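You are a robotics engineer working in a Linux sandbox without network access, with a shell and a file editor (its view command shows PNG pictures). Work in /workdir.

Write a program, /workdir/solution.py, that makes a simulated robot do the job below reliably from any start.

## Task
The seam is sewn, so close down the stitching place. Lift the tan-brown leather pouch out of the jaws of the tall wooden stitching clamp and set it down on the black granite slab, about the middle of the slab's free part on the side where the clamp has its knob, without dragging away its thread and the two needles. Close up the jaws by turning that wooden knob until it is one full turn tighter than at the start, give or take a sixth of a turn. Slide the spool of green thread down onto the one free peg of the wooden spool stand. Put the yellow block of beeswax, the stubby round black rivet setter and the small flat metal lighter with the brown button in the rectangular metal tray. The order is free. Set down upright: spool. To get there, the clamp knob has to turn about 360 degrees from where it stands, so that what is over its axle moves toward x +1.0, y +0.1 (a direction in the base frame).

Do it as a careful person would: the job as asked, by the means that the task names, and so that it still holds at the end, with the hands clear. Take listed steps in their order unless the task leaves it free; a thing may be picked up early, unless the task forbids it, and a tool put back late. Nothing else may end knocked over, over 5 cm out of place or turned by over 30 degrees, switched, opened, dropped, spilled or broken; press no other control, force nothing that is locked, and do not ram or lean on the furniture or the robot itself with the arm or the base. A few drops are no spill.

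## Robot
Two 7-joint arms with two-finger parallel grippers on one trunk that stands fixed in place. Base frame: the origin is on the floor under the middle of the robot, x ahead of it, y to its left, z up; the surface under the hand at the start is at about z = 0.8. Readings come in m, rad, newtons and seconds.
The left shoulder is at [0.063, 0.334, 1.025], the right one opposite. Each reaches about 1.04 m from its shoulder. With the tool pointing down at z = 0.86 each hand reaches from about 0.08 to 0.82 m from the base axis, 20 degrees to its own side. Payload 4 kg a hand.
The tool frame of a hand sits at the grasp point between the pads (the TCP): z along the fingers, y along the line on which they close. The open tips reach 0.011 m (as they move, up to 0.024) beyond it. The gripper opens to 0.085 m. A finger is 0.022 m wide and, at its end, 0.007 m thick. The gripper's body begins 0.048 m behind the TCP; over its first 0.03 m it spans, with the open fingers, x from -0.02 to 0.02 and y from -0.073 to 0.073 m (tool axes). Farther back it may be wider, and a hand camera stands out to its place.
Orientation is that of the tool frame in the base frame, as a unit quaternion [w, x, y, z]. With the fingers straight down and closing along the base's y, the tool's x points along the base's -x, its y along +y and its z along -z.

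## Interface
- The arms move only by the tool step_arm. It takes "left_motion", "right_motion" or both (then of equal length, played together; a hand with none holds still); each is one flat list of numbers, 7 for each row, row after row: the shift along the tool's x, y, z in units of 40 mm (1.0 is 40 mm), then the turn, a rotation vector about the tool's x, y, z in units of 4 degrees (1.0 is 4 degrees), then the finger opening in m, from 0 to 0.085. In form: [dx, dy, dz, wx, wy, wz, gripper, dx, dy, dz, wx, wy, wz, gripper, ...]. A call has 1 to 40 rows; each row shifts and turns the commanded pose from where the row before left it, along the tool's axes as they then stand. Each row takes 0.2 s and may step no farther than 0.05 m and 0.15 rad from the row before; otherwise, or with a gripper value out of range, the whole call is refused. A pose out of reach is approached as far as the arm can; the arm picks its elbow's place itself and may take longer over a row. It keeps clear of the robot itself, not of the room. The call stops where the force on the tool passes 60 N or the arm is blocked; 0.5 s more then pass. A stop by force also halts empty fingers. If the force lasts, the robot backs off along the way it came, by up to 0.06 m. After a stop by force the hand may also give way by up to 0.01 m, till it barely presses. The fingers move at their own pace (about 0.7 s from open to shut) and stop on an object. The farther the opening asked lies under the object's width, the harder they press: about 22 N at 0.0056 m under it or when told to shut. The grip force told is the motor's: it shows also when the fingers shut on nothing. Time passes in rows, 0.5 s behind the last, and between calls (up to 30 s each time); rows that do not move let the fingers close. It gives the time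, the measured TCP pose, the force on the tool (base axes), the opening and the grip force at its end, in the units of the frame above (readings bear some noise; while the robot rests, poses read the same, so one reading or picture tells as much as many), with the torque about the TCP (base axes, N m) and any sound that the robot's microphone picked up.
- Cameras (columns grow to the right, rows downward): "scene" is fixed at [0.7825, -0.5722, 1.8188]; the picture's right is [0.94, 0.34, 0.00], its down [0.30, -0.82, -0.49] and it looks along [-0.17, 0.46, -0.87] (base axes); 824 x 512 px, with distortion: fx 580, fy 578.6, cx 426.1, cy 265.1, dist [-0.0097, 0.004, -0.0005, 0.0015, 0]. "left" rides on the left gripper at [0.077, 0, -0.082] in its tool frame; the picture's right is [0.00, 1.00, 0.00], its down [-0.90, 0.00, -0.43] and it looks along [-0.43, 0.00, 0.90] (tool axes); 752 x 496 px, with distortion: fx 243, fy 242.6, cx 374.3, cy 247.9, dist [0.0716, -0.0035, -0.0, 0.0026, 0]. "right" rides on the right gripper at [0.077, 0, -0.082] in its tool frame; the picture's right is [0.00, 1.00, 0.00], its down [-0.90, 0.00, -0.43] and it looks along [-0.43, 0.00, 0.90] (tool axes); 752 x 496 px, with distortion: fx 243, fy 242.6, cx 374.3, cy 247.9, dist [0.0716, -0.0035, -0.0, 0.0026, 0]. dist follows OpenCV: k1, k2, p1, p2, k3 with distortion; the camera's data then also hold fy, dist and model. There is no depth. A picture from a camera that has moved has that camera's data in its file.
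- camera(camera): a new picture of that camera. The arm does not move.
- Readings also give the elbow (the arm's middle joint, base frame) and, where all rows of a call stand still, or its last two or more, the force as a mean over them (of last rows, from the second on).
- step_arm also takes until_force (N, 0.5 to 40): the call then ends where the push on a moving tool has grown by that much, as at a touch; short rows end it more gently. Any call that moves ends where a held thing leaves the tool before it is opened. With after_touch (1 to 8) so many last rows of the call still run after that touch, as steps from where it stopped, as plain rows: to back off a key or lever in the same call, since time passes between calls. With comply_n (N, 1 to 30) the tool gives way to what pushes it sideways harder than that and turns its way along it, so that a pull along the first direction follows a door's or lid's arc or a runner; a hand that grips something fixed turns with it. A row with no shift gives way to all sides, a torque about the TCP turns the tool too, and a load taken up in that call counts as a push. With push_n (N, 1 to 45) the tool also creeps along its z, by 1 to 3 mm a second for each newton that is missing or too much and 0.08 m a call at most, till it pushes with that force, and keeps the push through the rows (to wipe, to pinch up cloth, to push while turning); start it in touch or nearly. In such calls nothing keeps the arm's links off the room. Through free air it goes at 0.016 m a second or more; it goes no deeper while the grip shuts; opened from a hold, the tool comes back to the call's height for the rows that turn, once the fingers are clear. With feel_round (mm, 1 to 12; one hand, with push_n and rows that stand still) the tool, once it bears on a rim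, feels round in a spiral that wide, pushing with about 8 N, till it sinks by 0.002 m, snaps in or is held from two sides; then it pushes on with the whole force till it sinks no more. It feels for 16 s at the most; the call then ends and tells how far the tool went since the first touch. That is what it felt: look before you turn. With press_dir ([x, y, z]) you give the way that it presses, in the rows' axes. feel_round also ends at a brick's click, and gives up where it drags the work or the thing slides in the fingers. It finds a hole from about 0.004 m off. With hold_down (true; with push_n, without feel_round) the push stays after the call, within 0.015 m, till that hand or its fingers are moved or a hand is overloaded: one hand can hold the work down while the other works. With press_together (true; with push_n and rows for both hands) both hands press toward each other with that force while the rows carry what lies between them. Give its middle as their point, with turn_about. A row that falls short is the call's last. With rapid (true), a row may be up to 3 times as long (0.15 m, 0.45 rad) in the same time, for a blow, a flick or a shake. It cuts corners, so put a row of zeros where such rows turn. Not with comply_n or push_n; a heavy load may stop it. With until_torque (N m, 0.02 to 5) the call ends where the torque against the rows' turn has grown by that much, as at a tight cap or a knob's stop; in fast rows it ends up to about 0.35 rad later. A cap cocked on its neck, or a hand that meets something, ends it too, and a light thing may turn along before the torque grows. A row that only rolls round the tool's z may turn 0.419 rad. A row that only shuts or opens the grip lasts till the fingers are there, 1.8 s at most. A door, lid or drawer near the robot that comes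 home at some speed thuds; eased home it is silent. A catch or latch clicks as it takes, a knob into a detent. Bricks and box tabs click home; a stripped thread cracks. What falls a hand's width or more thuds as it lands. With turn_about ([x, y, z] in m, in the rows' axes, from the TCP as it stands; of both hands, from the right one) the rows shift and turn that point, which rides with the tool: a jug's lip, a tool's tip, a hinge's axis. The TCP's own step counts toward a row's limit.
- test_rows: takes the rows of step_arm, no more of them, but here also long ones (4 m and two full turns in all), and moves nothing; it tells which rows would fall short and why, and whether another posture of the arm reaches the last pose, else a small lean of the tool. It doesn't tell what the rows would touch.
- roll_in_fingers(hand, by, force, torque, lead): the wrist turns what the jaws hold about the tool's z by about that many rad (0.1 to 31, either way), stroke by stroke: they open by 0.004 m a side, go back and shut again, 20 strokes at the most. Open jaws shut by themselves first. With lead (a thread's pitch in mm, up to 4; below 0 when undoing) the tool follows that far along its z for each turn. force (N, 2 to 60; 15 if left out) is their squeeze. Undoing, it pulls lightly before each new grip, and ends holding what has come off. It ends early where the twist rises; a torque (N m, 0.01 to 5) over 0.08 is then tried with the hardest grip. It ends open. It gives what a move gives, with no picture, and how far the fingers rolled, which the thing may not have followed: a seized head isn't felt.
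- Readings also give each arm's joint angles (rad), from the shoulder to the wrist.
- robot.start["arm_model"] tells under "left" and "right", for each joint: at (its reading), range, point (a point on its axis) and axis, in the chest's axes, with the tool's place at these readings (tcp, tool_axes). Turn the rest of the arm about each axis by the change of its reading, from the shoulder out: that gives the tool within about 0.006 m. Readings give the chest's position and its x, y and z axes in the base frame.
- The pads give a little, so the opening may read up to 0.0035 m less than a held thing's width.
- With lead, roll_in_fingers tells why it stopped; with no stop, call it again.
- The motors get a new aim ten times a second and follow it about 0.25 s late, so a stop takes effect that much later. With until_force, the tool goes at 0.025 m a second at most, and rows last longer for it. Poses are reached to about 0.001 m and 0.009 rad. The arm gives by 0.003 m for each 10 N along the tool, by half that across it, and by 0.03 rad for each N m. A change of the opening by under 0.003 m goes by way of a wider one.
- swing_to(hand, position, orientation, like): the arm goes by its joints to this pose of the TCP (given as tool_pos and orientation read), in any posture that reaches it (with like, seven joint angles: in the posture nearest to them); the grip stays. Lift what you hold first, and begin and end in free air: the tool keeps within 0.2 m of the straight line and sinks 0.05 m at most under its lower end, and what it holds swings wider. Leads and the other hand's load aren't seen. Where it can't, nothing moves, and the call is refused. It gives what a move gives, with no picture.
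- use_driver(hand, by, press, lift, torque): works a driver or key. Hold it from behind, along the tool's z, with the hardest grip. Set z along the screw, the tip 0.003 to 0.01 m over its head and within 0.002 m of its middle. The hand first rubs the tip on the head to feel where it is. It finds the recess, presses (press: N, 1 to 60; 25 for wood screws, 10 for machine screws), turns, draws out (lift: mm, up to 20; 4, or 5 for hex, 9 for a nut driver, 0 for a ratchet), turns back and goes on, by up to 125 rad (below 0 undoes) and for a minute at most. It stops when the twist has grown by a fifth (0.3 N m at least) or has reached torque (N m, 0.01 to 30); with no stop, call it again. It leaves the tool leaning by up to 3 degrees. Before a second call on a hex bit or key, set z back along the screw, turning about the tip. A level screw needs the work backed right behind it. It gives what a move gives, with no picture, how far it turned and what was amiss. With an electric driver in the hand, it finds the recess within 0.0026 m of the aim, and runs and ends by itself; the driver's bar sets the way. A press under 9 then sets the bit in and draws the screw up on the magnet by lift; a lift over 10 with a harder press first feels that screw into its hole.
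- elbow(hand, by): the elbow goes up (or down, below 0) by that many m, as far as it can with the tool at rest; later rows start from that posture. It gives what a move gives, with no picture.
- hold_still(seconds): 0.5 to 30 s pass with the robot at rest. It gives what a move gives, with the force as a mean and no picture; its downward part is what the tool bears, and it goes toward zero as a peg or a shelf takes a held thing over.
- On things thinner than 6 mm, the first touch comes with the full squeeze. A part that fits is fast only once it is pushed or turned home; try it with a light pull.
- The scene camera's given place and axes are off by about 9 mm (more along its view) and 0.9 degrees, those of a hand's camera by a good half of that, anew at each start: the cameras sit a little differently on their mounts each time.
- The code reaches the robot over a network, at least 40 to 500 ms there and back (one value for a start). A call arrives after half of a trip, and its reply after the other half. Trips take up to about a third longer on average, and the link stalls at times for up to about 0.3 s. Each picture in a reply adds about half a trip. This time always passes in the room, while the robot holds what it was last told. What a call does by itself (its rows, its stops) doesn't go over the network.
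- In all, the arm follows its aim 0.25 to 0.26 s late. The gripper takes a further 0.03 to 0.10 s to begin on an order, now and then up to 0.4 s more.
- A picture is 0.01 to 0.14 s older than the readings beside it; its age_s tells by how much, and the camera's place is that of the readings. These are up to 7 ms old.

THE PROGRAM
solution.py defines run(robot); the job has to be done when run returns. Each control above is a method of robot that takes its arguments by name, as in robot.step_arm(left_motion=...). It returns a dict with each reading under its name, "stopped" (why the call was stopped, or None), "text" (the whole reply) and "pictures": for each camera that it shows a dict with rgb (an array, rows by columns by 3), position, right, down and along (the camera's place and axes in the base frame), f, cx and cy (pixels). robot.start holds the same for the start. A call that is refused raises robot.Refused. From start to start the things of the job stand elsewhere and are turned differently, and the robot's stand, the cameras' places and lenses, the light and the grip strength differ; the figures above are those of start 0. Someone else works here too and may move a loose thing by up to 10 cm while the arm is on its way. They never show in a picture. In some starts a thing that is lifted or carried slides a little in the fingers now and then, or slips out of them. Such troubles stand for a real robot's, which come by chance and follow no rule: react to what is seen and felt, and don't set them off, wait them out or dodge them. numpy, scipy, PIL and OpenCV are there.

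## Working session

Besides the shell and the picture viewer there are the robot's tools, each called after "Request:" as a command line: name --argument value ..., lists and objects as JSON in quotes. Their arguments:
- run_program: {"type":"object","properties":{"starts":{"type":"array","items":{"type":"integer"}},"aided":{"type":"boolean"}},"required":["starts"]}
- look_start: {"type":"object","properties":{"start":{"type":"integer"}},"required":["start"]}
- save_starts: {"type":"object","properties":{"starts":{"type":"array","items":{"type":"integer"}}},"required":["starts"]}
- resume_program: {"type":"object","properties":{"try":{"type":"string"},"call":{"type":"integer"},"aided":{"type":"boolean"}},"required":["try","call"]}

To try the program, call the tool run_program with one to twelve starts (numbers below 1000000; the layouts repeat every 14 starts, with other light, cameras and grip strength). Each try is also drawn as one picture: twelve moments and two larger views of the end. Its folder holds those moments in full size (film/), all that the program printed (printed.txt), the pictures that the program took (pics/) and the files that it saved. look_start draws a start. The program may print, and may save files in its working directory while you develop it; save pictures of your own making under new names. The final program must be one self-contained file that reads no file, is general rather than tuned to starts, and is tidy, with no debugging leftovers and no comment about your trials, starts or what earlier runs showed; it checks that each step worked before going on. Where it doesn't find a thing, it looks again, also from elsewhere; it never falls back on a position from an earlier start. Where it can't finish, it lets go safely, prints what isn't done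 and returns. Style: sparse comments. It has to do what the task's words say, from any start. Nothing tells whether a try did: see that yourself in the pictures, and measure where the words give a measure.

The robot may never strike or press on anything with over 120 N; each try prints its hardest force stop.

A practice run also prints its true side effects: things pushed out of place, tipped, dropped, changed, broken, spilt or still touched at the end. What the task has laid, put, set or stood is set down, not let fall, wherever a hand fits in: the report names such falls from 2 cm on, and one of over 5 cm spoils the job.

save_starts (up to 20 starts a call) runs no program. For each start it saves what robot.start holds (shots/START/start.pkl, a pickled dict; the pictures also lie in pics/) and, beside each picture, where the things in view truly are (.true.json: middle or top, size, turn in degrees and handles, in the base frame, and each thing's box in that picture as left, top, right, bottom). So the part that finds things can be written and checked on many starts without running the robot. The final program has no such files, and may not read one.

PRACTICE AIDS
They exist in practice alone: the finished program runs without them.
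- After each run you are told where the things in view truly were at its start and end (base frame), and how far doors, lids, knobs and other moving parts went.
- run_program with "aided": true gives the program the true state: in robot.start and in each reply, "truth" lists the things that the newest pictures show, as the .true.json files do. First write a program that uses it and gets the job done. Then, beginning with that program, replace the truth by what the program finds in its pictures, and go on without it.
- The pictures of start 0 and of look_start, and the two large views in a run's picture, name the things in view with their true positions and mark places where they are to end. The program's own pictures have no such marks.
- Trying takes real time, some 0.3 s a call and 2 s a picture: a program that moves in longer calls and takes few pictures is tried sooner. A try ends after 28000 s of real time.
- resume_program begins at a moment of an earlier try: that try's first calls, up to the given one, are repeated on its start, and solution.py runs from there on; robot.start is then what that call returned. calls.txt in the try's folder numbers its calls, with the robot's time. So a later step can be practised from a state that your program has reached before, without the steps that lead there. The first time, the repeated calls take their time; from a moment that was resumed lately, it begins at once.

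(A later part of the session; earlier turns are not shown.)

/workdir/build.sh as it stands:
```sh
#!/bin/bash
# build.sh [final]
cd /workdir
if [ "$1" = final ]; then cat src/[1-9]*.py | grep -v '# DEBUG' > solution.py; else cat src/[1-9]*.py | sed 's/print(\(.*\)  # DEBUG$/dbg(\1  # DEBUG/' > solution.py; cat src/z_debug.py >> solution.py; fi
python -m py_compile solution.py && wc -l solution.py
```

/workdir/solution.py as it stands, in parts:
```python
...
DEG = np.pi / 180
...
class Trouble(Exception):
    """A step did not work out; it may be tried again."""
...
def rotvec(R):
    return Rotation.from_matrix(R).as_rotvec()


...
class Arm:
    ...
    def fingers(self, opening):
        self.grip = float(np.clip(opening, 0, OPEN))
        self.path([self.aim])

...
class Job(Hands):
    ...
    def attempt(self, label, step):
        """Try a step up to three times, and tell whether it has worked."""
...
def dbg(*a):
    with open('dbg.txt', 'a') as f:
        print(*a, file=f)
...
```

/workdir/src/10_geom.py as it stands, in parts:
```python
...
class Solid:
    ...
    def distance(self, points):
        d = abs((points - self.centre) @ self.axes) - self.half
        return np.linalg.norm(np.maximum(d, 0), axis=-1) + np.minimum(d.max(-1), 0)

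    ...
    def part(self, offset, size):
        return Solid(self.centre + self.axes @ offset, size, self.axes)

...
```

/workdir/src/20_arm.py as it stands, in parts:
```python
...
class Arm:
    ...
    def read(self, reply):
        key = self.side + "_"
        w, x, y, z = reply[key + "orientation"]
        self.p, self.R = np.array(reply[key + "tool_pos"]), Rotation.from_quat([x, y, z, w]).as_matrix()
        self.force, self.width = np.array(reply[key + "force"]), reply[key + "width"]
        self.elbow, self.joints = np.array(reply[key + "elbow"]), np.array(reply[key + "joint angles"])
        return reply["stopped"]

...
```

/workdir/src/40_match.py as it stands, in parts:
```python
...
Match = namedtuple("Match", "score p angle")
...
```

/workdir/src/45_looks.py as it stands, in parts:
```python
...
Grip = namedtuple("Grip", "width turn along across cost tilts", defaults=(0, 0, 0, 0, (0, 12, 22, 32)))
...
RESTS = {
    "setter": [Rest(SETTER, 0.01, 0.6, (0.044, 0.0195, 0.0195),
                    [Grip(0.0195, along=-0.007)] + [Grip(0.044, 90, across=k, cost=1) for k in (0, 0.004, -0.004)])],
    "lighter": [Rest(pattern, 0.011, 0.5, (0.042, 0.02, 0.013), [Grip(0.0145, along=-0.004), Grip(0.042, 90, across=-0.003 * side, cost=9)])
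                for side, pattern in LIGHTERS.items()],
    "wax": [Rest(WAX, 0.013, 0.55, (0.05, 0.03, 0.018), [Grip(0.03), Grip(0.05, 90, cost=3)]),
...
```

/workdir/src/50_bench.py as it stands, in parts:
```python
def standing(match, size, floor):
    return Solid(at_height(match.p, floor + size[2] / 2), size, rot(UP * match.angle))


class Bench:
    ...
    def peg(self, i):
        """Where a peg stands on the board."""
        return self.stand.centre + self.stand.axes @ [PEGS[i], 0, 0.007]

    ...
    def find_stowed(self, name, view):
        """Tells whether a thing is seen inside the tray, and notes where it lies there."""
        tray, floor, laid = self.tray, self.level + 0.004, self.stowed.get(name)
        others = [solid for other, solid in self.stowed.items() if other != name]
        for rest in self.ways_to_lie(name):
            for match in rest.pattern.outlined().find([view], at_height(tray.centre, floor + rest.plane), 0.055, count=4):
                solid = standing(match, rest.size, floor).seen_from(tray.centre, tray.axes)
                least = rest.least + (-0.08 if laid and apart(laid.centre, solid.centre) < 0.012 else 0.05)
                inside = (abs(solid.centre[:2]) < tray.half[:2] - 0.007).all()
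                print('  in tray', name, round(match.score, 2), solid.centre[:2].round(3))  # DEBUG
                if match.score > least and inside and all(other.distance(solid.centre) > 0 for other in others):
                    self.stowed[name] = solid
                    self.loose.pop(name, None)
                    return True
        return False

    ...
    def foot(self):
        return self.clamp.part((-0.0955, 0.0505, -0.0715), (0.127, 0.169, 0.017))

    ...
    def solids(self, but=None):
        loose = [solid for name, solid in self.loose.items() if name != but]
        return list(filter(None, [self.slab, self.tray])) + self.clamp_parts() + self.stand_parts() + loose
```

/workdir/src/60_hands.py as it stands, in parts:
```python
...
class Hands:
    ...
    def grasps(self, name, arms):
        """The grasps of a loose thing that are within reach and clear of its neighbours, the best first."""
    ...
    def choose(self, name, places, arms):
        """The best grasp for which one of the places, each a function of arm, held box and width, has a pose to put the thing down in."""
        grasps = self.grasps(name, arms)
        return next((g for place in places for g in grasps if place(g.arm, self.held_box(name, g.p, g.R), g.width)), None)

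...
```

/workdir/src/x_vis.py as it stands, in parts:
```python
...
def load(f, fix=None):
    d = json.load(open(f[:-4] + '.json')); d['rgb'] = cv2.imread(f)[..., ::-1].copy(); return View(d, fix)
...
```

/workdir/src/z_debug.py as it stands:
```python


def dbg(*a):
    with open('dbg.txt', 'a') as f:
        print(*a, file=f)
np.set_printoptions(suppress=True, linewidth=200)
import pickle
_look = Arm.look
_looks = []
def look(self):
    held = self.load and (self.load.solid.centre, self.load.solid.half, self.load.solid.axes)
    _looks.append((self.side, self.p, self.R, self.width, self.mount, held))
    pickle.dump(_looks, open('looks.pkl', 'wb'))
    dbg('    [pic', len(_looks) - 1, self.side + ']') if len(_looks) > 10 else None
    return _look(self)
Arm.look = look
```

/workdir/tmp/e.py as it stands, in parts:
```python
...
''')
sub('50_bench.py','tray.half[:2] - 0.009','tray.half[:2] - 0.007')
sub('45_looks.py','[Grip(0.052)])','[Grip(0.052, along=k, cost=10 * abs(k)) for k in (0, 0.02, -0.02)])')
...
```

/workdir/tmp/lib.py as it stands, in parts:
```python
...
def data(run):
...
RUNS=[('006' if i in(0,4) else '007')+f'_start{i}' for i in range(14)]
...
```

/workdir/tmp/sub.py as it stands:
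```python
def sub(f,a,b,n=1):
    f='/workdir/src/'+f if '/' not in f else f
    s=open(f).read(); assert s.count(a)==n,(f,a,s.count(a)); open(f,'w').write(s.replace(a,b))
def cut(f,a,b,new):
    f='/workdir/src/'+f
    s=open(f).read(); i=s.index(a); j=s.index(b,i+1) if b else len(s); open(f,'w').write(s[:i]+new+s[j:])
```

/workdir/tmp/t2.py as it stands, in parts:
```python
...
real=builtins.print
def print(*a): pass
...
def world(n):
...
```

View /workdir/runs/015_start140009/film.png

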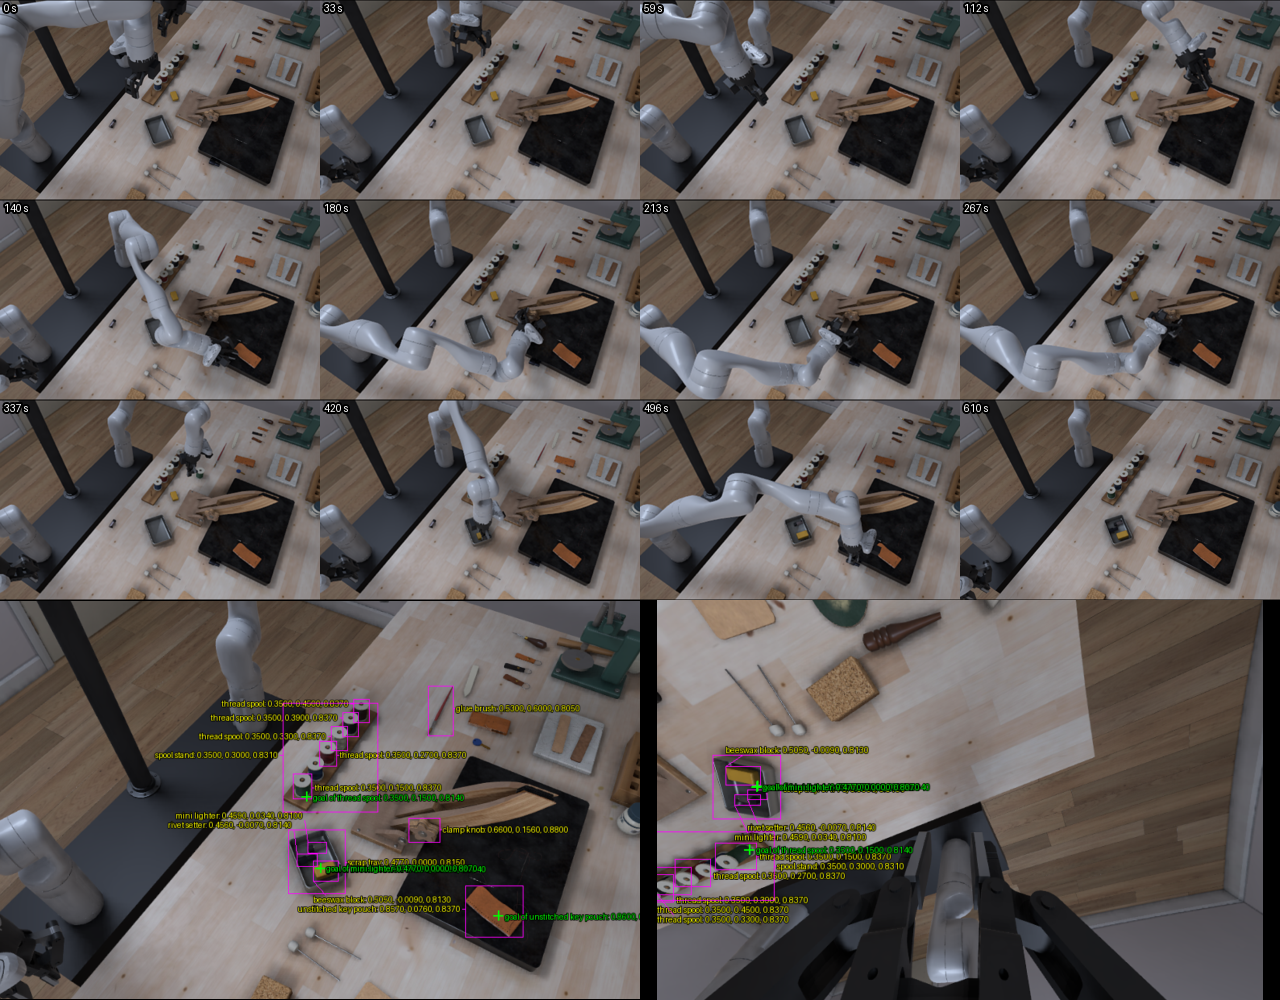

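```bash
cd /workdir; grep -l noway runs/015_*/dbg.txt; awk '/## put the setter/{f=1} f' runs/015_start140002/dbg.txt | cut -c1-420; echo; awk '/## put the spool/{f=1} f' runs/015_start140003/dbg.txt | grep -v pic | cut -c1-160;  grep -h -A1 '  spot' runs/015_*/dbg.txt | grep -v '^--' | paste - - | awk '{$1=$1};1' | cut -c1-170
```

```text
runs/015_start140012/dbg.txt
## put the setter in the tray
    [pic 35 right]
  find setter [(0.8, [0.7064, -0.1622, 0.81], 5, 0), (0.37, [0.6849, -0.1639, 0.81], 184, 0)]
  find pouch [(0.0, [0.6887, -0.1931, 0.809], -100, 0), (-0.0, [0.7517, -0.1931, 0.809], -100, 0)]
  take setter right [ 0.7067 -0.1661  0.8246] [ 0.  0. -0.] 80 0.05499999999999999
    [pic 36 right]
  again 0.35 [ 0.0004 -0.0023  0.    ] 0
  grip False [-0.0022 -0.0008 -0.0011] 0.0436 [-0.8 -0.2  0.2]
  relay setter
    [pic 37 left]
  find setter [(0.78, [0.4165, -0.0886, 0.81], -61, 0), (0.4, [0.4085, -0.069, 0.81], 110, 0)]
  take setter left [ 0.42   -0.0866  0.8246] [ 0. -0.  0.] 79 0.06
    [pic 38 left]
  again 0.57 [0.0033 0.0006 0.    ] -13
  grip False [ 0.0002 -0.001  -0.0017] 0.0437 [ 0.  -0.1 -0.5]
    [pic 39 left]
  tray 0.7 [ 0.     -0.0002  0.    ]
  spot [-0.018 -0.    -0.001] 0.005 0 tray [ 0.2488 -0.2928  0.815 ] -117.2
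  down True [-0.0008  0.0004  0.0002] 0.0437 [-0.3  0.5  0.4]
    [pic 40 left]
  tray 0.72 [ 0.     -0.0002  0.    ]
  in tray setter 0.62 [-0.046  0.004]
  in tray setter 0.54 [-0.018 -0.002]
## draw the left hand back
## draw the right hand back

## put the spool on its peg
  find spool [(0.9, [0.437, 0.1133, 0.8467], 0, 0), (0.07, [0.4257, 0.1366, 0.8467], 0, 0)]
  find lighter [(0.18, [0.3934, -0.0488, 0.8107], 84, 0), (0.16, [0.3931, 0.0086, 0.8107], -87, 0)]
  find wax [(0.8, [0.4194, 0.218, 0.8127], 87, 0), (0.41, [0.42, 0.2395, 0.8127], -91, 0)]
  take spool left [0.437  0.1133 0.8351] [ 0. -0.  0.] 1 0.057
  again 0.1 [ 0.0007 -0.0088  0.    ] 0
  find spool [(0.74, [0.4881, 0.1166, 0.8467], 0, 0), (0.06, [0.4634, 0.1217, 0.8467], 0, 0)]
  find spool [(0.93, [0.4885, 0.1163, 0.8467], 0, 0), (0.11, [0.5437, 0.1458, 0.8467], 0, 0)]
  find lighter [(0.21, [0.5145, 0.078, 0.8269], 189, 0), (0.19, [0.3909, -0.0264, 0.8107], -88, 0)]
  find wax [(0.76, [0.4198, 0.2173, 0.8127], 88, 0), (0.35, [0.4207, 0.1955, 0.8127], 96, 0)]
  take spool left [0.4885 0.1163 0.8351] [ 0. -0.  0.] -18 0.057
  again 0.75 [ 0.0002 -0.0002  0.    ] 0
  grip False [-0.0002 -0.0021 -0.0024] 0.0404 [-0.1  0.1  0.1]
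  stand [-0.0001 -0.0013  0.    ] [ 0.351  -0.0503  0.8137] 98
  down True [0.0013 0.0009 0.    ] 0.0404 [-0.4  0.6 -0.3]
  seated 0.75 [0.0016 0.0001 0.    ]
## put the wax in the tray
  find wax [(0.89, [0.4197, 0.2195, 0.8127], 87, 0), (0.32, [0.4191, 0.1978, 0.8127], 89, 0)]
  take wax right [0.4197 0.2195 0.8256] [ 0. -0.  0.] 30 0.037
  again 0.67 [-0.      0.0019  0.    ] -1
  grip False [ 0.0003 -0.0006  0.0001] 0.03 [0.5 0.9 1.4]
  tray 0.84 [-0.0004 -0.0012  0.    ]
  spot [ 0.028  0.012 -0.002] 0.004 90 tray [ 0.2915 -0.2013  0.8147] -48.2
  down True [-0.0008 -0.0017  0.    ] 0.03 [-0.1  0.6  1. ]
  tray 0.91 [ 0.0008 -0.0008  0.    ]
  in tray wax 0.74 [0.029 0.012]
## put the lighter in the tray
  find lighter [(0.72, [0.4777, -0.0274, 0.8107], -100, 0), (0.44, [0.483, 0.0003, 0.8107], 79, 0)]
  take lighter left [ 0.4747 -0.0269  0.8245] [ 0. -0.  0.] 31 0.058
  again 0.7 [ 0.0037 -0.0007  0.    ] 0
  grip False [ 0.0019  0.0003 -0.0009] 0.0415 [ 0.3 -0.2 -0.3]
  tray 0.79 [-0.0015 -0.0011  0.    ]
  spot [-0.024  0.028 -0.004] 0.0025 90 tray [ 0.2908 -0.2031  0.8147] -49.0
  down True [ 0.0004  0.0002 -0.    ] 0.0415 [-1.1 -0.9  1.5]
  tray 0.86 [-0.0004  0.0006  0.    ]
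  in tray lighter 0.76 [-0.022  0.028]
## put the setter in the tray
  find setter [(0.73, [0.7545, -0.213, 0.8097], 6, 0), (0.35, [0.7338, -0.2152, 0.8097], -175, 0)]
  find pouch [(0.12, [0.818, -0.1467, 0.8387], 81, 0), (0.07, [0.8253, -0.0923, 0.8387], 84, 0)]
  take setter right [ 0.7549 -0.217   0.8243] [ 0. -0.  0.] -93 0.05499999999999999
  again 0.57 [ 0.0011 -0.0008  0.    ] -1
  grip False [-0.    -0.001 -0.001] 0.0439 [ 0.9 -0.1  0.1]
  tray 0.81 [0.0011 0.0017 0.    ]
  spot [ 0.022 -0.028 -0.001] 0.0023 90 tray [ 0.2915 -0.2009  0.8147] -48.0
  down True [-0.0004 -0.0008  0.0165] 0.0439 [0.  0.3 0.4]
  down True [0.0052 0.0011 0.0157] 0.0439 [ 0.1 -0.1  0. ]
  down True [ 0.0019 -0.0032 -0.0002] 0.0439 [-0.4 -0.3  0.5]
  tray 0.95 [ 0.0024 -0.0037  0.    ]
  in tray setter 0.74 [ 0.026 -0.028]
## draw the left hand back
## draw the right hand back
spot [ 0.018 0.022 -0.002] 0.004 90 tray [ 0.5485 -0.3765 0.8158] -89.3 down True [-0.0002 0.0004 0.0032] 0.0502 [-0.2 0.4 1.3]
spot [-0.036 0.016 -0.005] 0.0035 90 tray [ 0.549 -0.3764 0.8158] -89.3 down True [-0.0012 -0.0008 0.0025] 0.0149 [-0.2 0.2 0.4]
spot [-0.012 -0.016 -0.001] 0.0016 90 tray [ 0.5489 -0.3764 0.8158] -88.5 down True [0.0011 0.0005 0.0019] 0.0192 [-0.9 -0.1 0.3]
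spot [ 0.028 0.012 -0.002] 0.0035 -90 tray [ 0.4187 -0.2769 0.8155] -14.4 down True [ 0.0002 -0.0015 -0.0001] 0.0298 [0.7 0. 1.6]
spot [-0.036 0.016 -0.005] 0.0035 -90 tray [ 0.4187 -0.2772 0.8155] -14.5 down True [0.0005 0.001 0.0001] 0.0148 [-0.6 -0.1 0.4]
spot [-0.014 -0.012 -0.001] 0.0023 90 tray [ 0.4201 -0.2773 0.8155] -14.4 down True [ 0.0009 -0.0013 0. ] 0.0192 [0.7 0. 1. ]
spot [ 0.028 0.012 -0.002] 0.004 90 tray [ 0.2489 -0.2942 0.815 ] -117.0 down True [0.0005 0.0005 0.0001] 0.0299 [ 0.1 -0.1 0.4]
spot [-0.044 0.002 -0.004] 0.0045 0 tray [ 0.249 -0.293 0.815] -117.1 down True [0.0013 0.0007 0.0022] 0.0414 [-0.5 -1.1 0.3]
spot [-0.018 -0. -0.001] 0.005 0 tray [ 0.2488 -0.2928 0.815 ] -117.2 down True [-0.0008 0.0004 0.0002] 0.0437 [-0.3 0.5 0.4]
spot [ 0.028 0.012 -0.002] 0.004 90 tray [ 0.2915 -0.2013 0.8147] -48.2 down True [-0.0008 -0.0017 0. ] 0.03 [-0.1 0.6 1. ]
spot [-0.024 0.028 -0.004] 0.0025 90 tray [ 0.2908 -0.2031 0.8147] -49.0 down True [ 0.0004 0.0002 -0. ] 0.0415 [-1.1 -0.9 1.5]
spot [ 0.022 -0.028 -0.001] 0.0023 90 tray [ 0.2915 -0.2009 0.8147] -48.0 down True [-0.0004 -0.0008 0.0165] 0.0439 [0. 0.3 0.4]
spot [ 0.028 0.012 -0.002] 0.004 90 tray [ 0.3563 -0.2227 0.8151] -119.7 down True [ 0.001 -0.0001 0. ] 0.03 [ 0.6 -1. 0.9]
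spot [-0.036 0.016 -0.004] 0.0035 90 tray [ 0.3547 -0.2223 0.8151] -119.6 down True [-0.0003 -0.0003 0.0002] 0.0148 [-0.4 0.3 -0.2]
spot [-0.024 -0.014 -0.001] 0.0001 90 tray [ 0.3571 -0.2231 0.8151] -119.7 down True [0.0002 0.0017 0.001 ] 0.0442 [0.6 0.1 1.4]
spot [ 0.028 0.012 -0.002] 0.004 90 tray [ 0.3344 -0.061 0.8154] -57.3 down True [-0.0005 0.0004 -0.0001] 0.0301 [ 0.1 -0.7 -0.2]
spot [-0.036 0.016 -0.004] 0.0035 90 tray [ 0.3347 -0.062 0.8154] -57.5 down True [ 0.0004 -0.0005 -0. ] 0.0148 [ 0.3 -0.2 -0.3]
spot [-0.008 0. -0.001] 0.005 0 tray [ 0.3346 -0.0622 0.8154] -57.8 down True [ 0.0002 -0. 0. ] 0.0438 [-0.4 0. 1.2]
spot [ 0.028 0.012 -0.002] 0.004 90 tray [ 0.309 -0.1114 0.8147] -62.7 down True [ 0.0004 -0.0009 -0.0003] 0.0302 [0.2 0.5 1.3]
spot [-0.036 0.016 -0.004] 0.0035 90 tray [ 0.3097 -0.1116 0.8147] -62.6 down True [-0.0014 -0.0006 0.0003] 0.0147 [-0.5 -0.8 0.7]
spot [-0.01 -0. -0.001] 0.005 0 tray [ 0.3085 -0.1115 0.8147] -63.1 down True [-0.0003 0.0007 0. ] 0.044 [ 0. 0.5 -0.4]
spot [ 0.028 0.012 -0.002] 0.004 -90 tray [ 0.3415 -0.0811 0.8157] -52.1 down True [ 0.0005 -0.0009 0.0001] 0.03 [-0.6 0. 0.5]
spot [-0.036 0.016 -0.005] 0.0035 -90 tray [ 0.3437 -0.0792 0.8157] -52.2 down True [-0.0008 -0.0008 0. ] 0.0146 [-0.3 -0.8 0.9]
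spot [-0.002 -0. -0.001] 0.0039 0 tray [ 0.3419 -0.0804 0.8157] -51.7 down True [-0. 0.0012 0.0006] 0.044 [0. 0.2 1.1]
spot [ 0.028 0.012 -0.002] 0.004 90 tray [ 0.4771 -0.0012 0.8149] -38.9 down True [-0.0004 0.0007 -0.0001] 0.03 [ 0.7 -0.4 1.1]
spot [-0.036 0.016 -0.004] 0.0035 90 tray [ 0.4772 -0.0012 0.8149] -39.0 down True [-0.001 -0.0008 0.0003] 0.0147 [ 0.1 -0.7 1.1]
spot [-0.012 -0.018 -0.001] 0.0018 90 tray [ 0.4773 -0.0005 0.8149] -38.9 down True [-0.0006 -0.0001 0.0029] 0.0192 [-0.8 -0.1 -0.6]
spot [ 0.032 0.008 -0.002] 0.004 0 tray [0.2538 0.1582 0.8155] 48.4 down True [-0.0003 0.0012 0.0001] 0.0301 [-0.7 0.7 1.6]
spot [-0.036 0.016 -0.004] 0.0035 -90 tray [0.2521 0.1596 0.8155] 49.0 down True [ 0.001 -0.0003 -0.0001] 0.0149 [0.3 0.9 0.6]
spot [-0.018 -0.02 -0.001] 0.0038 -90 tray [0.252 0.1598 0.8155] 49.3 down True [-0.0016 0.0006 -0.0001] 0.044 [-0.3 0.7 0.6]
spot [ 0.028 0.012 -0.002] 0.004 90 tray [ 0.2915 -0.2949 0.8147] -83.2 noway left [ 0.21694948 -0.30392831 0.8926548 ] [array([ 0., -0., 0.]), np.float64(83.0), np.float
spot [-0.036 0.016 -0.004] 0.0035 90 tray [ 0.292 -0.2943 0.8147] -83.1 down True [ 0.0008 0.0009 -0. ] 0.0149 [ 0.5 0.2 -0.3]
spot [-0.004 0. -0.001] 0.005 0 tray [ 0.2922 -0.294 0.8147] -83.0 down True [-0.0005 -0.0005 0.0003] 0.0438 [0.3 0.6 0.9]
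spot [ 0.028 0.012 -0.002] 0.004 90 tray [ 0.3599 -0.1454 0.815 ] -62.5 down True [ 0.0005 -0.0001 -0.0002] 0.03 [-0.6 0.5 1.1]
spot [-0.036 0.016 -0.004] 0.0035 90 tray [ 0.36 -0.1454 0.815 ] -62.6 down True [-0.0006 0.0011 0.0002] 0.0149 [ 0.9 -0.3 0.9]
spot [-0.018 -0.016 -0.001] 0.0015 0 tray [ 0.3595 -0.1427 0.815 ] -62.2 down True [ 0.0006 -0.0011 0. ] 0.0192 [ 0.4 -0.3 -0.8]
```

```bash
cd /workdir; cat > tmp/t14.py <<'E'
__name__='x'
exec(open('tmp/t2.py').read())
import sys
rng=np.random.default_rng(1)
for n in map(int,sys.argv[1:]):
    job=world(n); b=job.bench; b.fallen=set(); t=time.time(); job.overview=data(RUNS[n])[0]['survey']
    for a in job.arms: a.aim=a.home; a.p,a.R=a.home
    s0=b.loose.pop('spool').centre; peg=b.peg(b.free_peg); res={}
    for rest in RESTS['spool']:
        out=''
        while len(out)<30:
            p=s0+(peg-s0)*rng.uniform(0.2,1)+np.r_[rng.normal(0,0.04,2)+[0.04,0],0]
            sol=standing(Match(1,p,rng.uniform(0,np.pi)),rest.size,b.level)
            if min(o.distance(sol.centre) for o in b.solids(but='spool')+[b.stand.part((0,0,0),(0.38,0.07,0.05)),b.foot().part((0,0,0),(0.127,0.169,0.05))])<0.022: continue
            b.loose['spool']=sol; b.rests['spool']=rest
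            g=job.choose('spool',[job.peg_pose],job.arms)
            if g: out+='#'
            elif job.choose('spool',[job.spare_pose],job.arms): out+='r'
            elif job.grasps('spool',job.arms): out+='+'
            else:
                b.rests['spool']=rest._replace(grips=[Grip(0.04),Grip(0.047,90)])
                out+='v' if job.grasps('spool',job.arms) else '.'
            del b.loose['spool']
        real(n,''.join(sorted(out)),round(time.time()-t),flush=True)
E
python tmp/t14.py 0 2 3 7 & python tmp/t14.py 6 9 11 12 > tmp/o2.txt; wait; cat tmp/o2.txt
```

```text
0 ############################## 59
0 ####rrrrrrrrrrrrrrrrrrrrrvvvvv 69
2 ############################## 69
2 #########.rrrrrrvvvvvvvvvvvvvv 81
3 ############################## 55
3 #######.rrrrrrrvvvvvvvvvvvvvvv 66
7 ############################## 42
7 #################...rrvvvvvvvv 49
6 ############################## 41
6 ########################.rvvvv 44
9 ############################## 41
9 ####rrrrrrrrrrrrrrrrrrrrrrvvvv 48
11 ############################## 43
11 ########.rrvvvvvvvvvvvvvvvvvvv 52
12 ############################## 60
12 #########.rrrrrrrrvvvvvvvvvvvv 70
```

```bash
cd /workdir; cat > src/z_drop2.py <<'E'


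import random
_path = Arm.path
_drops = []
def path(self, poses, **o):
    if self.load and self.load.name == 'spool' and len(_drops) < 4 and len(poses) > 5 and not o.get('until_force') and self.R[2, 2] < -0.9:
        k = random.randint(2, len(poses) - 2)
        _drops.append(k)
        rows = []
        p0, R0 = self.aim
        for i, (p, R) in enumerate(poses[:k + 3]):
            rows.append(np.r_[R0.T @ (p - p0) / 0.04, rotvec(R0.T @ R) / (4 * DEG), 0 if i < k else 0.05])
            p0, R0 = p, R
        self.read(self.robot.step_arm(**{self.side + '_motion': np.ravel(rows[:40]).tolist()}))
        self.aim = p0, R0
        dbg('  DROP spool', poses[k][0].round(3), k, len(poses))
        self.fingers(0)
        raise Trouble('the held thing left the tool')
    return _path(self, poses, **o)
Arm.path = path
def run(robot):
    job = Job(robot)
    job.attempt("find", job.look_round)
    for _ in range(3):
        if job.attempt("put the spool on its peg", job.seat_spool):
            break
    else:
        print('NOT DONE')
    for arm in job.arms:
        job.attempt("back", functools.partial(job.park, arm))
E
python - <<'E'
exec(open('/workdir/tmp/sub.py').read())
sub('50_bench.py','(-0.08 if laid','(-0.15 if laid')
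E
./build.sh; cat src/z_drop2.py >> solution.py
```

```text
1445 solution.py
```

Request:
run_program --starts '[0,1,2,6,8,9,11,13]' --aided true

```text
start 0: the program ran to its end; ended at 509 s after 168 calls; force stops 0; side effects: spool tipped; picture: runs/016_start0/film.png
truly, at the start (base frame, m): unstitched key pouch middle [0.905, -0.003, 1.06], turned -87.0 degrees; granite slab east end top [0.96, -0.125, 0.83], turned -90.0 degrees; clamp knob middle [0.76, -0.047, 0.88], turned to 0.0 degrees (shut -660.0, open 1800.0); thread spool middle [0.544, 0.35, 0.823], turned 22.0 degrees; sixth spool peg top [0.45, -0.05, 0.814], turned -90.0 degrees; beeswax block middle [0.649, 0.224, 0.809], turned -83.0 degrees; scrap tray top [0.549, -0.376, 0.804], turned -88.0 degrees; rivet setter middle [0.855, -0.213, 0.81], turned -85.0 degrees; scrap tray middle [0.549, -0.376, 0.815], turned -88.0 degrees; mini lighter middle [0.637, -0.244, 0.806], turned 100.0 degrees; thread spool middle [0.45, 0.07, 0.837], turned -30.0 degrees; thread spool middle [0.45, 0.13, 0.837], turned -50.0 degrees; thread spool middle [0.45, 0.01, 0.837], turned -10.0 degrees; thread spool middle [0.45, 0.19, 0.837], turned -70.0 degrees; spool stand middle [0.45, 0.1, 0.831], turned -90.0 degrees; thread spool middle [0.45, 0.25, 0.837], turned -90.0 degrees
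truly, at the end (base frame, m): unstitched key pouch middle [0.905, -0.003, 1.06], turned -87.0 degrees; granite slab east end top [0.96, -0.125, 0.83], turned -90.0 degrees; clamp knob middle [0.76, -0.047, 0.88], turned to 0.0 degrees (shut -660.0, open 1800.0); thread spool middle [0.451, -0.05, 0.837], turned -133.0 degrees; sixth spool peg top [0.45, -0.05, 0.814], turned -90.0 degrees; beeswax block middle [0.649, 0.224, 0.809], turned -83.0 degrees; scrap tray top [0.549, -0.376, 0.804], turned -88.0 degrees; rivet setter middle [0.855, -0.213, 0.81], turned -85.0 degrees; scrap tray middle [0.549, -0.376, 0.815], turned -88.0 degrees; mini lighter middle [0.637, -0.244, 0.806], turned 100.0 degrees; thread spool middle [0.45, 0.25, 0.837], turned -90.0 degrees
truly, parts that move: clamp knob turns from -660 (shut) to 1800 (open) degrees: 0 at the start, 0 to 0 on the way, 0 at the end; lighter button slides from 0 (shut) to 3 (open) mm: -0 at the start, -0 to -0 on the way, -0 at the end; moving jaw slides from -6 (shut) to 15 (open) mm: 0 at the start, 0 to 0 on the way, 0 at the end
While trying to put the spool on its peg: the held thing left the tool
While trying to put the spool on its peg: the held thing left the tool
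While trying to put the spool on its peg: the held thing left the tool
While trying to put the spool on its peg: the left arm stopped: stopped in row 4 (left hand): the held thing left the tool; the commanded pose is now the measured one
While trying to put the spool on its peg: the left arm stopped: stopped in row 20 (left hand): the held thing left the tool; the commanded pose is now the measured one
While trying to put the spool on its peg: the right arm stopped: stopped in row 26 (right hand): the held thing left the tool; the commanded pose is now the measured one
While trying to put the spool on its peg: the held thing left the tool
While trying to put the spool on its peg: the right arm stopped: stopped in row 9 (right hand): the held thing left the tool; the commanded pose is now the measured one

start 1: the program ran to its end; ended at 172 s after 57 calls; force stops 0; side effects: spool tipped; picture: runs/016_start1/film.png
truly, at the start (base frame, m): unstitched key pouch middle [0.855, 0.147, 1.06], turned -87.0 degrees; granite slab east end top [0.91, 0.025, 0.83], turned -90.0 degrees; clamp knob middle [0.71, 0.103, 0.88], turned to 0.0 degrees (shut -660.0, open 1800.0); thread spool middle [0.523, 0.276, 0.823], turned 69.0 degrees; sixth spool peg top [0.4, 0.1, 0.814], turned -90.0 degrees; beeswax block middle [0.646, 0.358, 0.809], turned 131.0 degrees; scrap tray top [0.42, -0.277, 0.804], turned 166.0 degrees; rivet setter middle [0.805, -0.063, 0.81], turned -85.0 degrees; scrap tray middle [0.42, -0.277, 0.815], turned 166.0 degrees; mini lighter middle [0.356, -0.097, 0.806], turned 60.0 degrees; thread spool middle [0.4, 0.16, 0.837], turned -10.0 degrees; thread spool middle [0.4, 0.22, 0.837], turned -30.0 degrees; thread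 spool middle [0.4, 0.28, 0.837], turned -50.0 degrees; lighter button middle [0.338, -0.094, 0.806], slid to -0.0 (shut 0.0, open 0.003); spool stand middle [0.4, 0.25, 0.831], turned -90.0 degrees; thread spool middle [0.4, 0.34, 0.837], turned -70.0 degrees
truly, at the end (base frame, m): unstitched key pouch middle [0.855, 0.147, 1.06], turned -87.0 degrees; granite slab east end top [0.91, 0.025, 0.83], turned -90.0 degrees; clamp knob middle [0.71, 0.103, 0.88], turned to 0.0 degrees (shut -660.0, open 1800.0); thread spool middle [0.5, 0.138, 0.819], turned 108.0 degrees; sixth spool peg top [0.4, 0.1, 0.814], turned -90.0 degrees; beeswax block middle [0.646, 0.358, 0.809], turned 131.0 degrees; scrap tray top [0.42, -0.277, 0.804], turned 166.0 degrees; rivet setter middle [0.805, -0.063, 0.81], turned -85.0 degrees; scrap tray middle [0.42, -0.277, 0.815], turned 166.0 degrees; mini lighter middle [0.356, -0.097, 0.806], turned 60.0 degrees; thread spool middle [0.4, 0.4, 0.837], turned -90.0 degrees; thread spool middle [0.4, 0.34, 0.837], turned -70.0 degrees; thread spool middle [0.4, 0.28, 0.837], turned -50.0 degrees; thread spool middle [0.4, 0.22, 0.837], turned -30.0 degrees; glue brush middle [0.58, 0.55, 0.805], turned -86.0 degrees; spool stand middle [0.4, 0.25, 0.831], turned -90.0 degrees
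truly, parts that move: clamp knob turns from -660 (shut) to 1800 (open) degrees: 0 at the start, 0 to 0 on the way, 0 at the end; lighter button slides from 0 (shut) to 3 (open) mm: -0 at the start, -0 to -0 on the way, -0 at the end; moving jaw slides from -6 (shut) to 15 (open) mm: 0 at the start, 0 to 0 on the way, 0 at the end
While trying to put the spool on its peg: the held thing left the tool
While trying to put the spool on its peg: no room to grip the spool
While trying to put the spool on its peg: no room to grip the spool
While trying to put the spool on its peg: no room to grip the spool
While trying to put the spool on its peg: no room to grip the spool
While trying to put the spool on its peg: no room to grip the spool
While trying to put the spool on its peg: no room to grip the spool
While trying to put the spool on its peg: no room to grip the spool
While trying to put the spool on its peg: no room to grip the spool
NOT DONE

start 2: the program ran to its end; ended at 194 s after 69 calls; force stops 0; side effects: spool tipped; picture: runs/016_start2/film.png
truly, at the start (base frame, m): unstitched key pouch middle [0.755, 0.047, 1.06], turned -87.0 degrees; granite slab east end top [0.81, -0.075, 0.83], turned -90.0 degrees; clamp knob middle [0.61, 0.003, 0.88], turned to 0.0 degrees (shut -660.0, open 1800.0); thread spool middle [0.384, 0.11, 0.823], turned -72.0 degrees; sixth spool peg top [0.3, 0.0, 0.814], turned -90.0 degrees; beeswax block middle [0.445, 0.229, 0.809], turned 173.0 degrees; scrap tray top [0.249, -0.294, 0.804], turned 63.0 degrees; rivet setter middle [0.705, -0.163, 0.81], turned -85.0 degrees; scrap tray middle [0.249, -0.294, 0.815], turned 63.0 degrees; mini lighter middle [0.323, -0.064, 0.806], turned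 97.0 degrees; thread spool middle [0.3, 0.12, 0.837], turned -30.0 degrees; thread spool middle [0.3, 0.06, 0.837], turned -10.0 degrees; lighter button middle [0.307, -0.073, 0.806], slid to -0.0 (shut 0.0, open 0.003); thread spool middle [0.3, 0.18, 0.837], turned -50.0 degrees; thread spool middle [0.3, 0.24, 0.837], turned -70.0 degrees; spool stand middle [0.3, 0.15, 0.831], turned -90.0 degrees
truly, at the end (base frame, m): unstitched key pouch middle [0.755, 0.047, 1.06], turned -87.0 degrees; granite slab east end top [0.81, -0.075, 0.83], turned -90.0 degrees; clamp knob middle [0.61, 0.003, 0.88], turned to 0.0 degrees (shut -660.0, open 1800.0); thread spool middle [0.391, 0.075, 0.819], turned -93.0 degrees; sixth spool peg top [0.3, 0.0, 0.814], turned -90.0 degrees; beeswax block middle [0.445, 0.229, 0.809], turned 173.0 degrees; scrap tray top [0.249, -0.294, 0.804], turned 63.0 degrees; rivet setter middle [0.705, -0.163, 0.81], turned -85.0 degrees; scrap tray middle [0.249, -0.294, 0.815], turned 63.0 degrees; mini lighter middle [0.323, -0.064, 0.806], turned 97.0 degrees; sanding block middle [0.505, -0.47, 0.815], turned -85.0 degrees; thread spool middle [0.3, 0.3, 0.837], turned -90.0 degrees; glue brush middle [0.48, 0.45, 0.805], turned -86.0 degrees; wool dauber middle [0.537, -0.343, 0.807], turned 112.0 degrees; edge slicker middle [0.538, -0.62, 0.812], turned -8.0 degrees; thread spool middle [0.3, 0.24, 0.837], turned -70.0 degrees
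truly, parts that move: clamp knob turns from -660 (shut) to 1800 (open) degrees: 0 at the start, 0 to 0 on the way, 0 at the end; lighter button slides from 0 (shut) to 3 (open) mm: -0 at the start, -0 to -0 on the way, -0 at the end; moving jaw slides from -6 (shut) to 15 (open) mm: 0 at the start, 0 to 0 on the way, 0 at the end
While trying to put the spool on its peg: the held thing left the tool
While trying to put the spool on its peg: the held thing left the tool
While trying to put the spool on its peg: no room to grip the spool
While trying to put the spool on its peg: no room to grip the spool
While trying to put the spool on its peg: no room to grip the spool
While trying to put the spool on its peg: no room to grip the spool
While trying to put the spool on its peg: no room to grip the spool
While trying to put the spool on its peg: no room to grip the spool
While trying to put the spool on its peg: no room to grip the spool
NOT DONE

start 6: the program ran to its end; ended at 269 s after 118 calls; force stops 0; side effects: none; picture: runs/016_start6/film.png
truly, at the start (base frame, m): unstitched key pouch middle [0.805, 0.297, 1.06], turned -87.0 degrees; granite slab east end top [0.86, 0.175, 0.83], turned -90.0 degrees; clamp knob middle [0.66, 0.253, 0.88], turned to 0.0 degrees (shut -660.0, open 1800.0); thread spool middle [0.453, 0.671, 0.823], turned -31.0 degrees; sixth spool peg top [0.35, 0.25, 0.814], turned -90.0 degrees; beeswax block middle [0.589, 0.552, 0.809], turned 12.0 degrees; scrap tray top [0.334, -0.061, 0.804], turned -57.0 degrees; rivet setter middle [0.755, 0.087, 0.81], turned -85.0 degrees; scrap tray middle [0.334, -0.061, 0.815], turned -57.0 degrees; mini lighter middle [0.464, -0.142, 0.806], turned -76.0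 degrees; thread spool middle [0.35, 0.31, 0.837], turned -10.0 degrees; thread spool middle [0.35, 0.37, 0.837], turned -30.0 degrees; wool dauber middle [0.602, -0.044, 0.807], turned 120.0 degrees; wool dauber middle [0.587, -0.093, 0.807], turned 112.0 degrees; lighter button middle [0.479, -0.131, 0.806], slid to -0.0 (shut 0.0, open 0.003); thread spool middle [0.35, 0.43, 0.837], turned -50.0 degrees
truly, at the end (base frame, m): unstitched key pouch middle [0.805, 0.297, 1.06], turned -87.0 degrees; granite slab east end top [0.86, 0.175, 0.83], turned -90.0 degrees; clamp knob middle [0.66, 0.253, 0.88], turned to 0.0 degrees (shut -660.0, open 1800.0); thread spool middle [0.35, 0.25, 0.837], turned 77.0 degrees; sixth spool peg top [0.35, 0.25, 0.814], turned -90.0 degrees; beeswax block middle [0.589, 0.552, 0.809], turned 12.0 degrees; scrap tray top [0.334, -0.061, 0.804], turned -57.0 degrees; rivet setter middle [0.755, 0.087, 0.81], turned -85.0 degrees; scrap tray middle [0.334, -0.061, 0.815], turned -57.0 degrees; mini lighter middle [0.464, -0.142, 0.806], turned -76.0 degrees; thread spool middle [0.35, 0.49, 0.837], turned -70.0 degrees; thread spool middle [0.35, 0.43, 0.837], turned -50.0 degrees; thread spool middle [0.35, 0.55, 0.837], turned -90.0 degrees; thread spool middle [0.35, 0.37, 0.837], turned -30.0 degrees; spool stand middle [0.35, 0.4, 0.831], turned -90.0 degrees; thread spool middle [0.35, 0.31, 0.837], turned -10.0 degrees
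truly, parts that move: clamp knob turns from -660 (shut) to 1800 (open) degrees: 0 at the start, 0 to 0 on the way, 0 at the end; lighter button slides from 0 (shut) to 3 (open) mm: -0 at the start, -0 to -0 on the way, -0 at the end; moving jaw slides from -6 (shut) to 15 (open) mm: 0 at the start, 0 to 0 on the way, 0 at the end
While trying to put the spool on its peg: the held thing left the tool
While trying to put the spool on its peg: the held thing left the tool
While trying to put the spool on its peg: the held thing left the tool
While trying to put the spool on its peg: the held thing left the tool

start 8: the program ran to its end; ended at 208 s after 60 calls; force stops 0; side effects: none; picture: runs/016_start8/film.png
truly, at the start (base frame, m): unstitched key pouch middle [0.755, 0.247, 1.06], turned -87.0 degrees; granite slab east end top [0.81, 0.125, 0.83], turned -90.0 degrees; clamp knob middle [0.61, 0.203, 0.88], turned to 0.0 degrees (shut -660.0, open 1800.0); thread spool middle [0.219, 0.442, 0.823], turned 132.0 degrees; sixth spool peg top [0.3, 0.2, 0.814], turned -90.0 degrees; beeswax block middle [0.57, 0.518, 0.809], turned 65.0 degrees; scrap tray top [0.341, -0.082, 0.804], turned -52.0 degrees; rivet setter middle [0.705, 0.037, 0.81], turned -85.0 degrees; scrap tray middle [0.341, -0.082, 0.815], turned -52.0 degrees; mini lighter middle [0.62, -0.04, 0.806], turned 36.0 degrees; thread spool middle [0.3, 0.38, 0.837], turned -50.0 degrees; thread spool middle [0.3, 0.32, 0.837], turned -30.0 degrees; thread spool middle [0.3, 0.44, 0.837], turned -70.0 degrees; thread spool middle [0.3, 0.26, 0.837], turned -10.0 degrees; thread spool middle [0.3, 0.5, 0.837], turned -90.0 degrees; moving jaw middle [0.659, 0.223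, 0.935], slid to 0.0 (shut -0.006, open 0.015)
truly, at the end (base frame, m): unstitched key pouch middle [0.755, 0.247, 1.06], turned -87.0 degrees; granite slab east end top [0.81, 0.125, 0.83], turned -90.0 degrees; clamp knob middle [0.61, 0.203, 0.88], turned to 0.0 degrees (shut -660.0, open 1800.0); thread spool middle [0.301, 0.2, 0.837], turned -43.0 degrees; sixth spool peg top [0.3, 0.2, 0.814], turned -90.0 degrees; beeswax block middle [0.57, 0.518, 0.809], turned 65.0 degrees; scrap tray top [0.341, -0.082, 0.804], turned -52.0 degrees; rivet setter middle [0.705, 0.037, 0.81], turned -85.0 degrees; scrap tray middle [0.341, -0.082, 0.815], turned -52.0 degrees; mini lighter middle [0.62, -0.04, 0.806], turned 36.0 degrees; thread spool middle [0.3, 0.5, 0.837], turned -90.0 degrees; thread spool middle [0.3, 0.44, 0.837], turned -70.0 degrees; thread spool middle [0.3, 0.38, 0.837], turned -50.0 degrees; thread spool middle [0.3, 0.32, 0.837], turned -30.0 degrees; spool stand middle [0.3, 0.35, 0.831], turned -90.0 degrees; edge slicker middle [0.538, -0.42, 0.812], turned -8.0 degrees
truly, parts that move: clamp knob turns from -660 (shut) to 1800 (open) degrees: 0 at the start, 0 to 0 on the way, 0 at the end; moving jaw slides from -6 (shut) to 15 (open) mm: 0 at the start, 0 to 0 on the way, 0 at the end
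While trying to put the spool on its peg: the held thing left the tool

start 9: the program ran to its end; ended at 243 s after 104 calls; force stops 0; side effects: none; picture: runs/016_start9/film.png
truly, at the start (base frame, m): unstitched key pouch middle [0.805, 0.197, 1.06], turned -87.0 degrees; granite slab east end top [0.86, 0.075, 0.83], turned -90.0 degrees; clamp knob middle [0.66, 0.153, 0.88], turned to 0.0 degrees (shut -660.0, open 1800.0); thread spool middle [0.381, 0.584, 0.823], turned -46.0 degrees; sixth spool peg top [0.35, 0.15, 0.814], turned -90.0 degrees; beeswax block middle [0.446, 0.208, 0.809], turned 136.0 degrees; scrap tray top [0.477, 0.0, 0.804], turned 141.0 degrees; rivet setter middle [0.755, -0.013, 0.81], turned -85.0 degrees; scrap tray middle [0.477, 0.0, 0.815], turned 141.0 degrees; mini lighter middle [0.276, -0.07, 0.806], turned -174.0 degrees; thread spool middle [0.35, 0.21, 0.837], turned -10.0 degrees; thread spool middle [0.35, 0.27, 0.837], turned -30.0 degrees; thread spool middle [0.35, 0.33, 0.837], turned -50.0 degrees; spool stand middle [0.35, 0.3, 0.831], turned -90.0 degrees; thread spool middle [0.35, 0.39, 0.837], turned -70.0 degrees; moving jaw middle [0.709, 0.172, 0.935], slid to 0.0 (shut -0.006, open 0.015)
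truly, at the end (base frame, m): unstitched key pouch middle [0.805, 0.197, 1.06], turned -87.0 degrees; granite slab east end top [0.86, 0.075, 0.83], turned -90.0 degrees; clamp knob middle [0.66, 0.153, 0.88], turned to 0.0 degrees (shut -660.0, open 1800.0); thread spool middle [0.35, 0.15, 0.837], turned 5.0 degrees; sixth spool peg top [0.35, 0.15, 0.814], turned -90.0 degrees; beeswax block middle [0.446, 0.208, 0.809], turned 136.0 degrees; scrap tray top [0.477, 0.0, 0.804], turned 141.0 degrees; rivet setter middle [0.755, -0.013, 0.81], turned -85.0 degrees; scrap tray middle [0.477, 0.0, 0.815], turned 141.0 degrees; mini lighter middle [0.276, -0.07, 0.806], turned -174.0 degrees; thread spool middle [0.35, 0.45, 0.837], turned -90.0 degrees; thread spool middle [0.35, 0.39, 0.837], turned -70.0 degrees; thread spool middle [0.35, 0.33, 0.837], turned -50.0 degrees; thread spool middle [0.35, 0.27, 0.837], turned -30.0 degrees; spool stand middle [0.35, 0.3, 0.831], turned -90.0 degrees; glue brush middle [0.53, 0.6, 0.805], turned -86.0 degrees
truly, parts that move: clamp knob turns from -660 (shut) to 1800 (open) degrees: 0 at the start, 0 to 0 on the way, 0 at the end; moving jaw slides from -6 (shut) to 15 (open) mm: 0 at the start, 0 to 0 on the way, 0 at the end; lighter button slides from 0 (shut) to 3 (open) mm: -0 at the start, -0 to -0 on the way, -0 at the end
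While trying to put the spool on its peg: the held thing left the tool
While trying to put the spool on its peg: the held thing left the tool
While trying to put the spool on its peg: the held thing left the tool
While trying to put the spool on its peg: the held thing left the tool

start 11: the program ran to its end; ended at 263 s after 97 calls; force stops 0; side effects: spool tipped; picture: runs/016_start11/film.png
truly, at the start (base frame, m): unstitched key pouch middle [0.755, 0.347, 1.06], turned -87.0 degrees; granite slab east end top [0.81, 0.225, 0.83], turned -90.0 degrees; clamp knob middle [0.61, 0.303, 0.88], turned to 0.0 degrees (shut -660.0, open 1800.0); thread spool middle [0.388, 0.446, 0.823], turned -119.0 degrees; sixth spool peg top [0.3, 0.3, 0.814], turned -90.0 degrees; beeswax block middle [0.709, 0.663, 0.809], turned -11.0 degrees; scrap tray top [0.254, 0.158, 0.804], turned -132.0 degrees; rivet setter middle [0.705, 0.137, 0.81], turned -85.0 degrees; scrap tray middle [0.254, 0.158, 0.815], turned -132.0 degrees; mini lighter middle [0.529, 0.131, 0.806], turned 72.0 degrees; thread spool middle [0.3, 0.42, 0.837], turned -30.0 degrees; thread spool middle [0.3, 0.36, 0.837], turned -10.0 degrees; thread spool middle [0.3, 0.48, 0.837], turned -50.0 degrees; wool dauber middle [0.552, 0.006, 0.807], turned 120.0 degrees; thread spool middle [0.3, 0.54, 0.837], turned -70.0 degrees; wool dauber middle [0.537, -0.043, 0.807], turned 112.0 degrees
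truly, at the end (base frame, m): unstitched key pouch middle [0.755, 0.347, 1.06], turned -87.0 degrees; granite slab east end top [0.81, 0.225, 0.83], turned -90.0 degrees; clamp knob middle [0.61, 0.303, 0.88], turned to 0.0 degrees (shut -660.0, open 1800.0); thread spool middle [0.3, 0.301, 0.837], turned 93.0 degrees; sixth spool peg top [0.3, 0.3, 0.814], turned -90.0 degrees; beeswax block middle [0.709, 0.663, 0.809], turned -11.0 degrees; scrap tray top [0.254, 0.158, 0.804], turned -132.0 degrees; rivet setter middle [0.705, 0.137, 0.81], turned -85.0 degrees; scrap tray middle [0.254, 0.158, 0.815], turned -132.0 degrees; mini lighter middle [0.529, 0.131, 0.806], turned 72.0 degrees; thread spool middle [0.3, 0.48, 0.837], turned -50.0 degrees; thread spool middle [0.3, 0.42, 0.837], turned -30.0 degrees; thread spool middle [0.3, 0.54, 0.837], turned -70.0 degrees; thread spool middle [0.3, 0.36, 0.837], turned -10.0 degrees; thread spool middle [0.3, 0.6, 0.837], turned -90.0 degrees; spool stand middle [0.3, 0.45, 0.831], turned -90.0 degrees
truly, parts that move: clamp knob turns from -660 (shut) to 1800 (open) degrees: 0 at the start, 0 to 0 on the way, 0 at the end; moving jaw slides from -6 (shut) to 15 (open) mm: 0 at the start, 0 to 0 on the way, 0 at the end; lighter button slides from 0 (shut) to 3 (open) mm: -0 at the start, -0 to -0 on the way, -0 at the end
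While trying to put the spool on its peg: the held thing left the tool
While trying to put the spool on its peg: the held thing left the tool
While trying to put the spool on its peg: the held thing left the tool

start 13: the program ran to its end; ended at 310 s after 118 calls; force stops 0; side effects: spool tipped; picture: runs/016_start13/film.png
truly, at the start (base frame, m): unstitched key pouch middle [0.805, 0.197, 1.06], turned -87.0 degrees; granite slab east end top [0.86, 0.075, 0.83], turned -90.0 degrees; clamp knob middle [0.66, 0.153, 0.88], turned to 0.0 degrees (shut -660.0, open 1800.0); thread spool middle [0.386, 0.563, 0.823], turned 177.0 degrees; sixth spool peg top [0.35, 0.15, 0.814], turned -90.0 degrees; beeswax block middle [0.536, 0.329, 0.809], turned -144.0 degrees; scrap tray top [0.36, -0.145, 0.804], turned 118.0 degrees; rivet setter middle [0.755, -0.013, 0.81], turned -85.0 degrees; scrap tray middle [0.36, -0.145, 0.815], turned 118.0 degrees; mini lighter middle [0.486, -0.059, 0.806], turned 12.0 degrees; thread spool middle [0.35, 0.21, 0.837], turned -10.0 degrees; lighter button middle [0.476, -0.044, 0.806], slid to -0.0 (shut 0.0, open 0.003); thread spool middle [0.35, 0.27, 0.837], turned -30.0 degrees; thread spool middle [0.35, 0.33, 0.837], turned -50.0 degrees; wool dauber middle [0.602, -0.144, 0.807], turned 120.0 degrees; wool dauber middle [0.587, -0.193, 0.807], turned 112.0 degrees
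truly, at the end (base frame, m): unstitched key pouch middle [0.805, 0.197, 1.06], turned -87.0 degrees; granite slab east end top [0.86, 0.075, 0.83], turned -90.0 degrees; clamp knob middle [0.66, 0.153, 0.88], turned to 0.0 degrees (shut -660.0, open 1800.0); thread spool middle [0.35, 0.15, 0.837], turned 98.0 degrees; sixth spool peg top [0.348, 0.15, 0.814], turned -90.0 degrees; beeswax block middle [0.536, 0.329, 0.809], turned -144.0 degrees; scrap tray top [0.36, -0.145, 0.804], turned 118.0 degrees; rivet setter middle [0.755, -0.013, 0.81], turned -85.0 degrees; scrap tray middle [0.36, -0.145, 0.815], turned 118.0 degrees; mini lighter middle [0.486, -0.059, 0.806], turned 12.0 degrees; thread spool middle [0.35, 0.45, 0.837], turned -90.0 degrees; thread spool middle [0.35, 0.39, 0.837], turned -70.0 degrees; thread spool middle [0.349, 0.33, 0.837], turned -50.0 degrees; thread spool middle [0.349, 0.27, 0.837], turned -30.0 degrees; spool stand middle [0.349, 0.3, 0.831], turned -90.0 degrees; glue brush middle [0.53, 0.6, 0.805], turned -86.0 degrees
truly, parts that move: clamp knob turns from -660 (shut) to 1800 (open) degrees: 0 at the start, 0 to 0 on the way, 0 at the end; lighter button slides from 0 (shut) to 3 (open) mm: -0 at the start, -0 to -0 on the way, -0 at the end; moving jaw slides from -6 (shut) to 15 (open) mm: 0 at the start, 0 to 0 on the way, 0 at the end
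While trying to put the spool on its peg: the held thing left the tool
While trying to put the spool on its peg: the held thing left the tool
While trying to put the spool on its peg: the held thing left the tool
While trying to put the spool on its peg: the held thing left the tool
```

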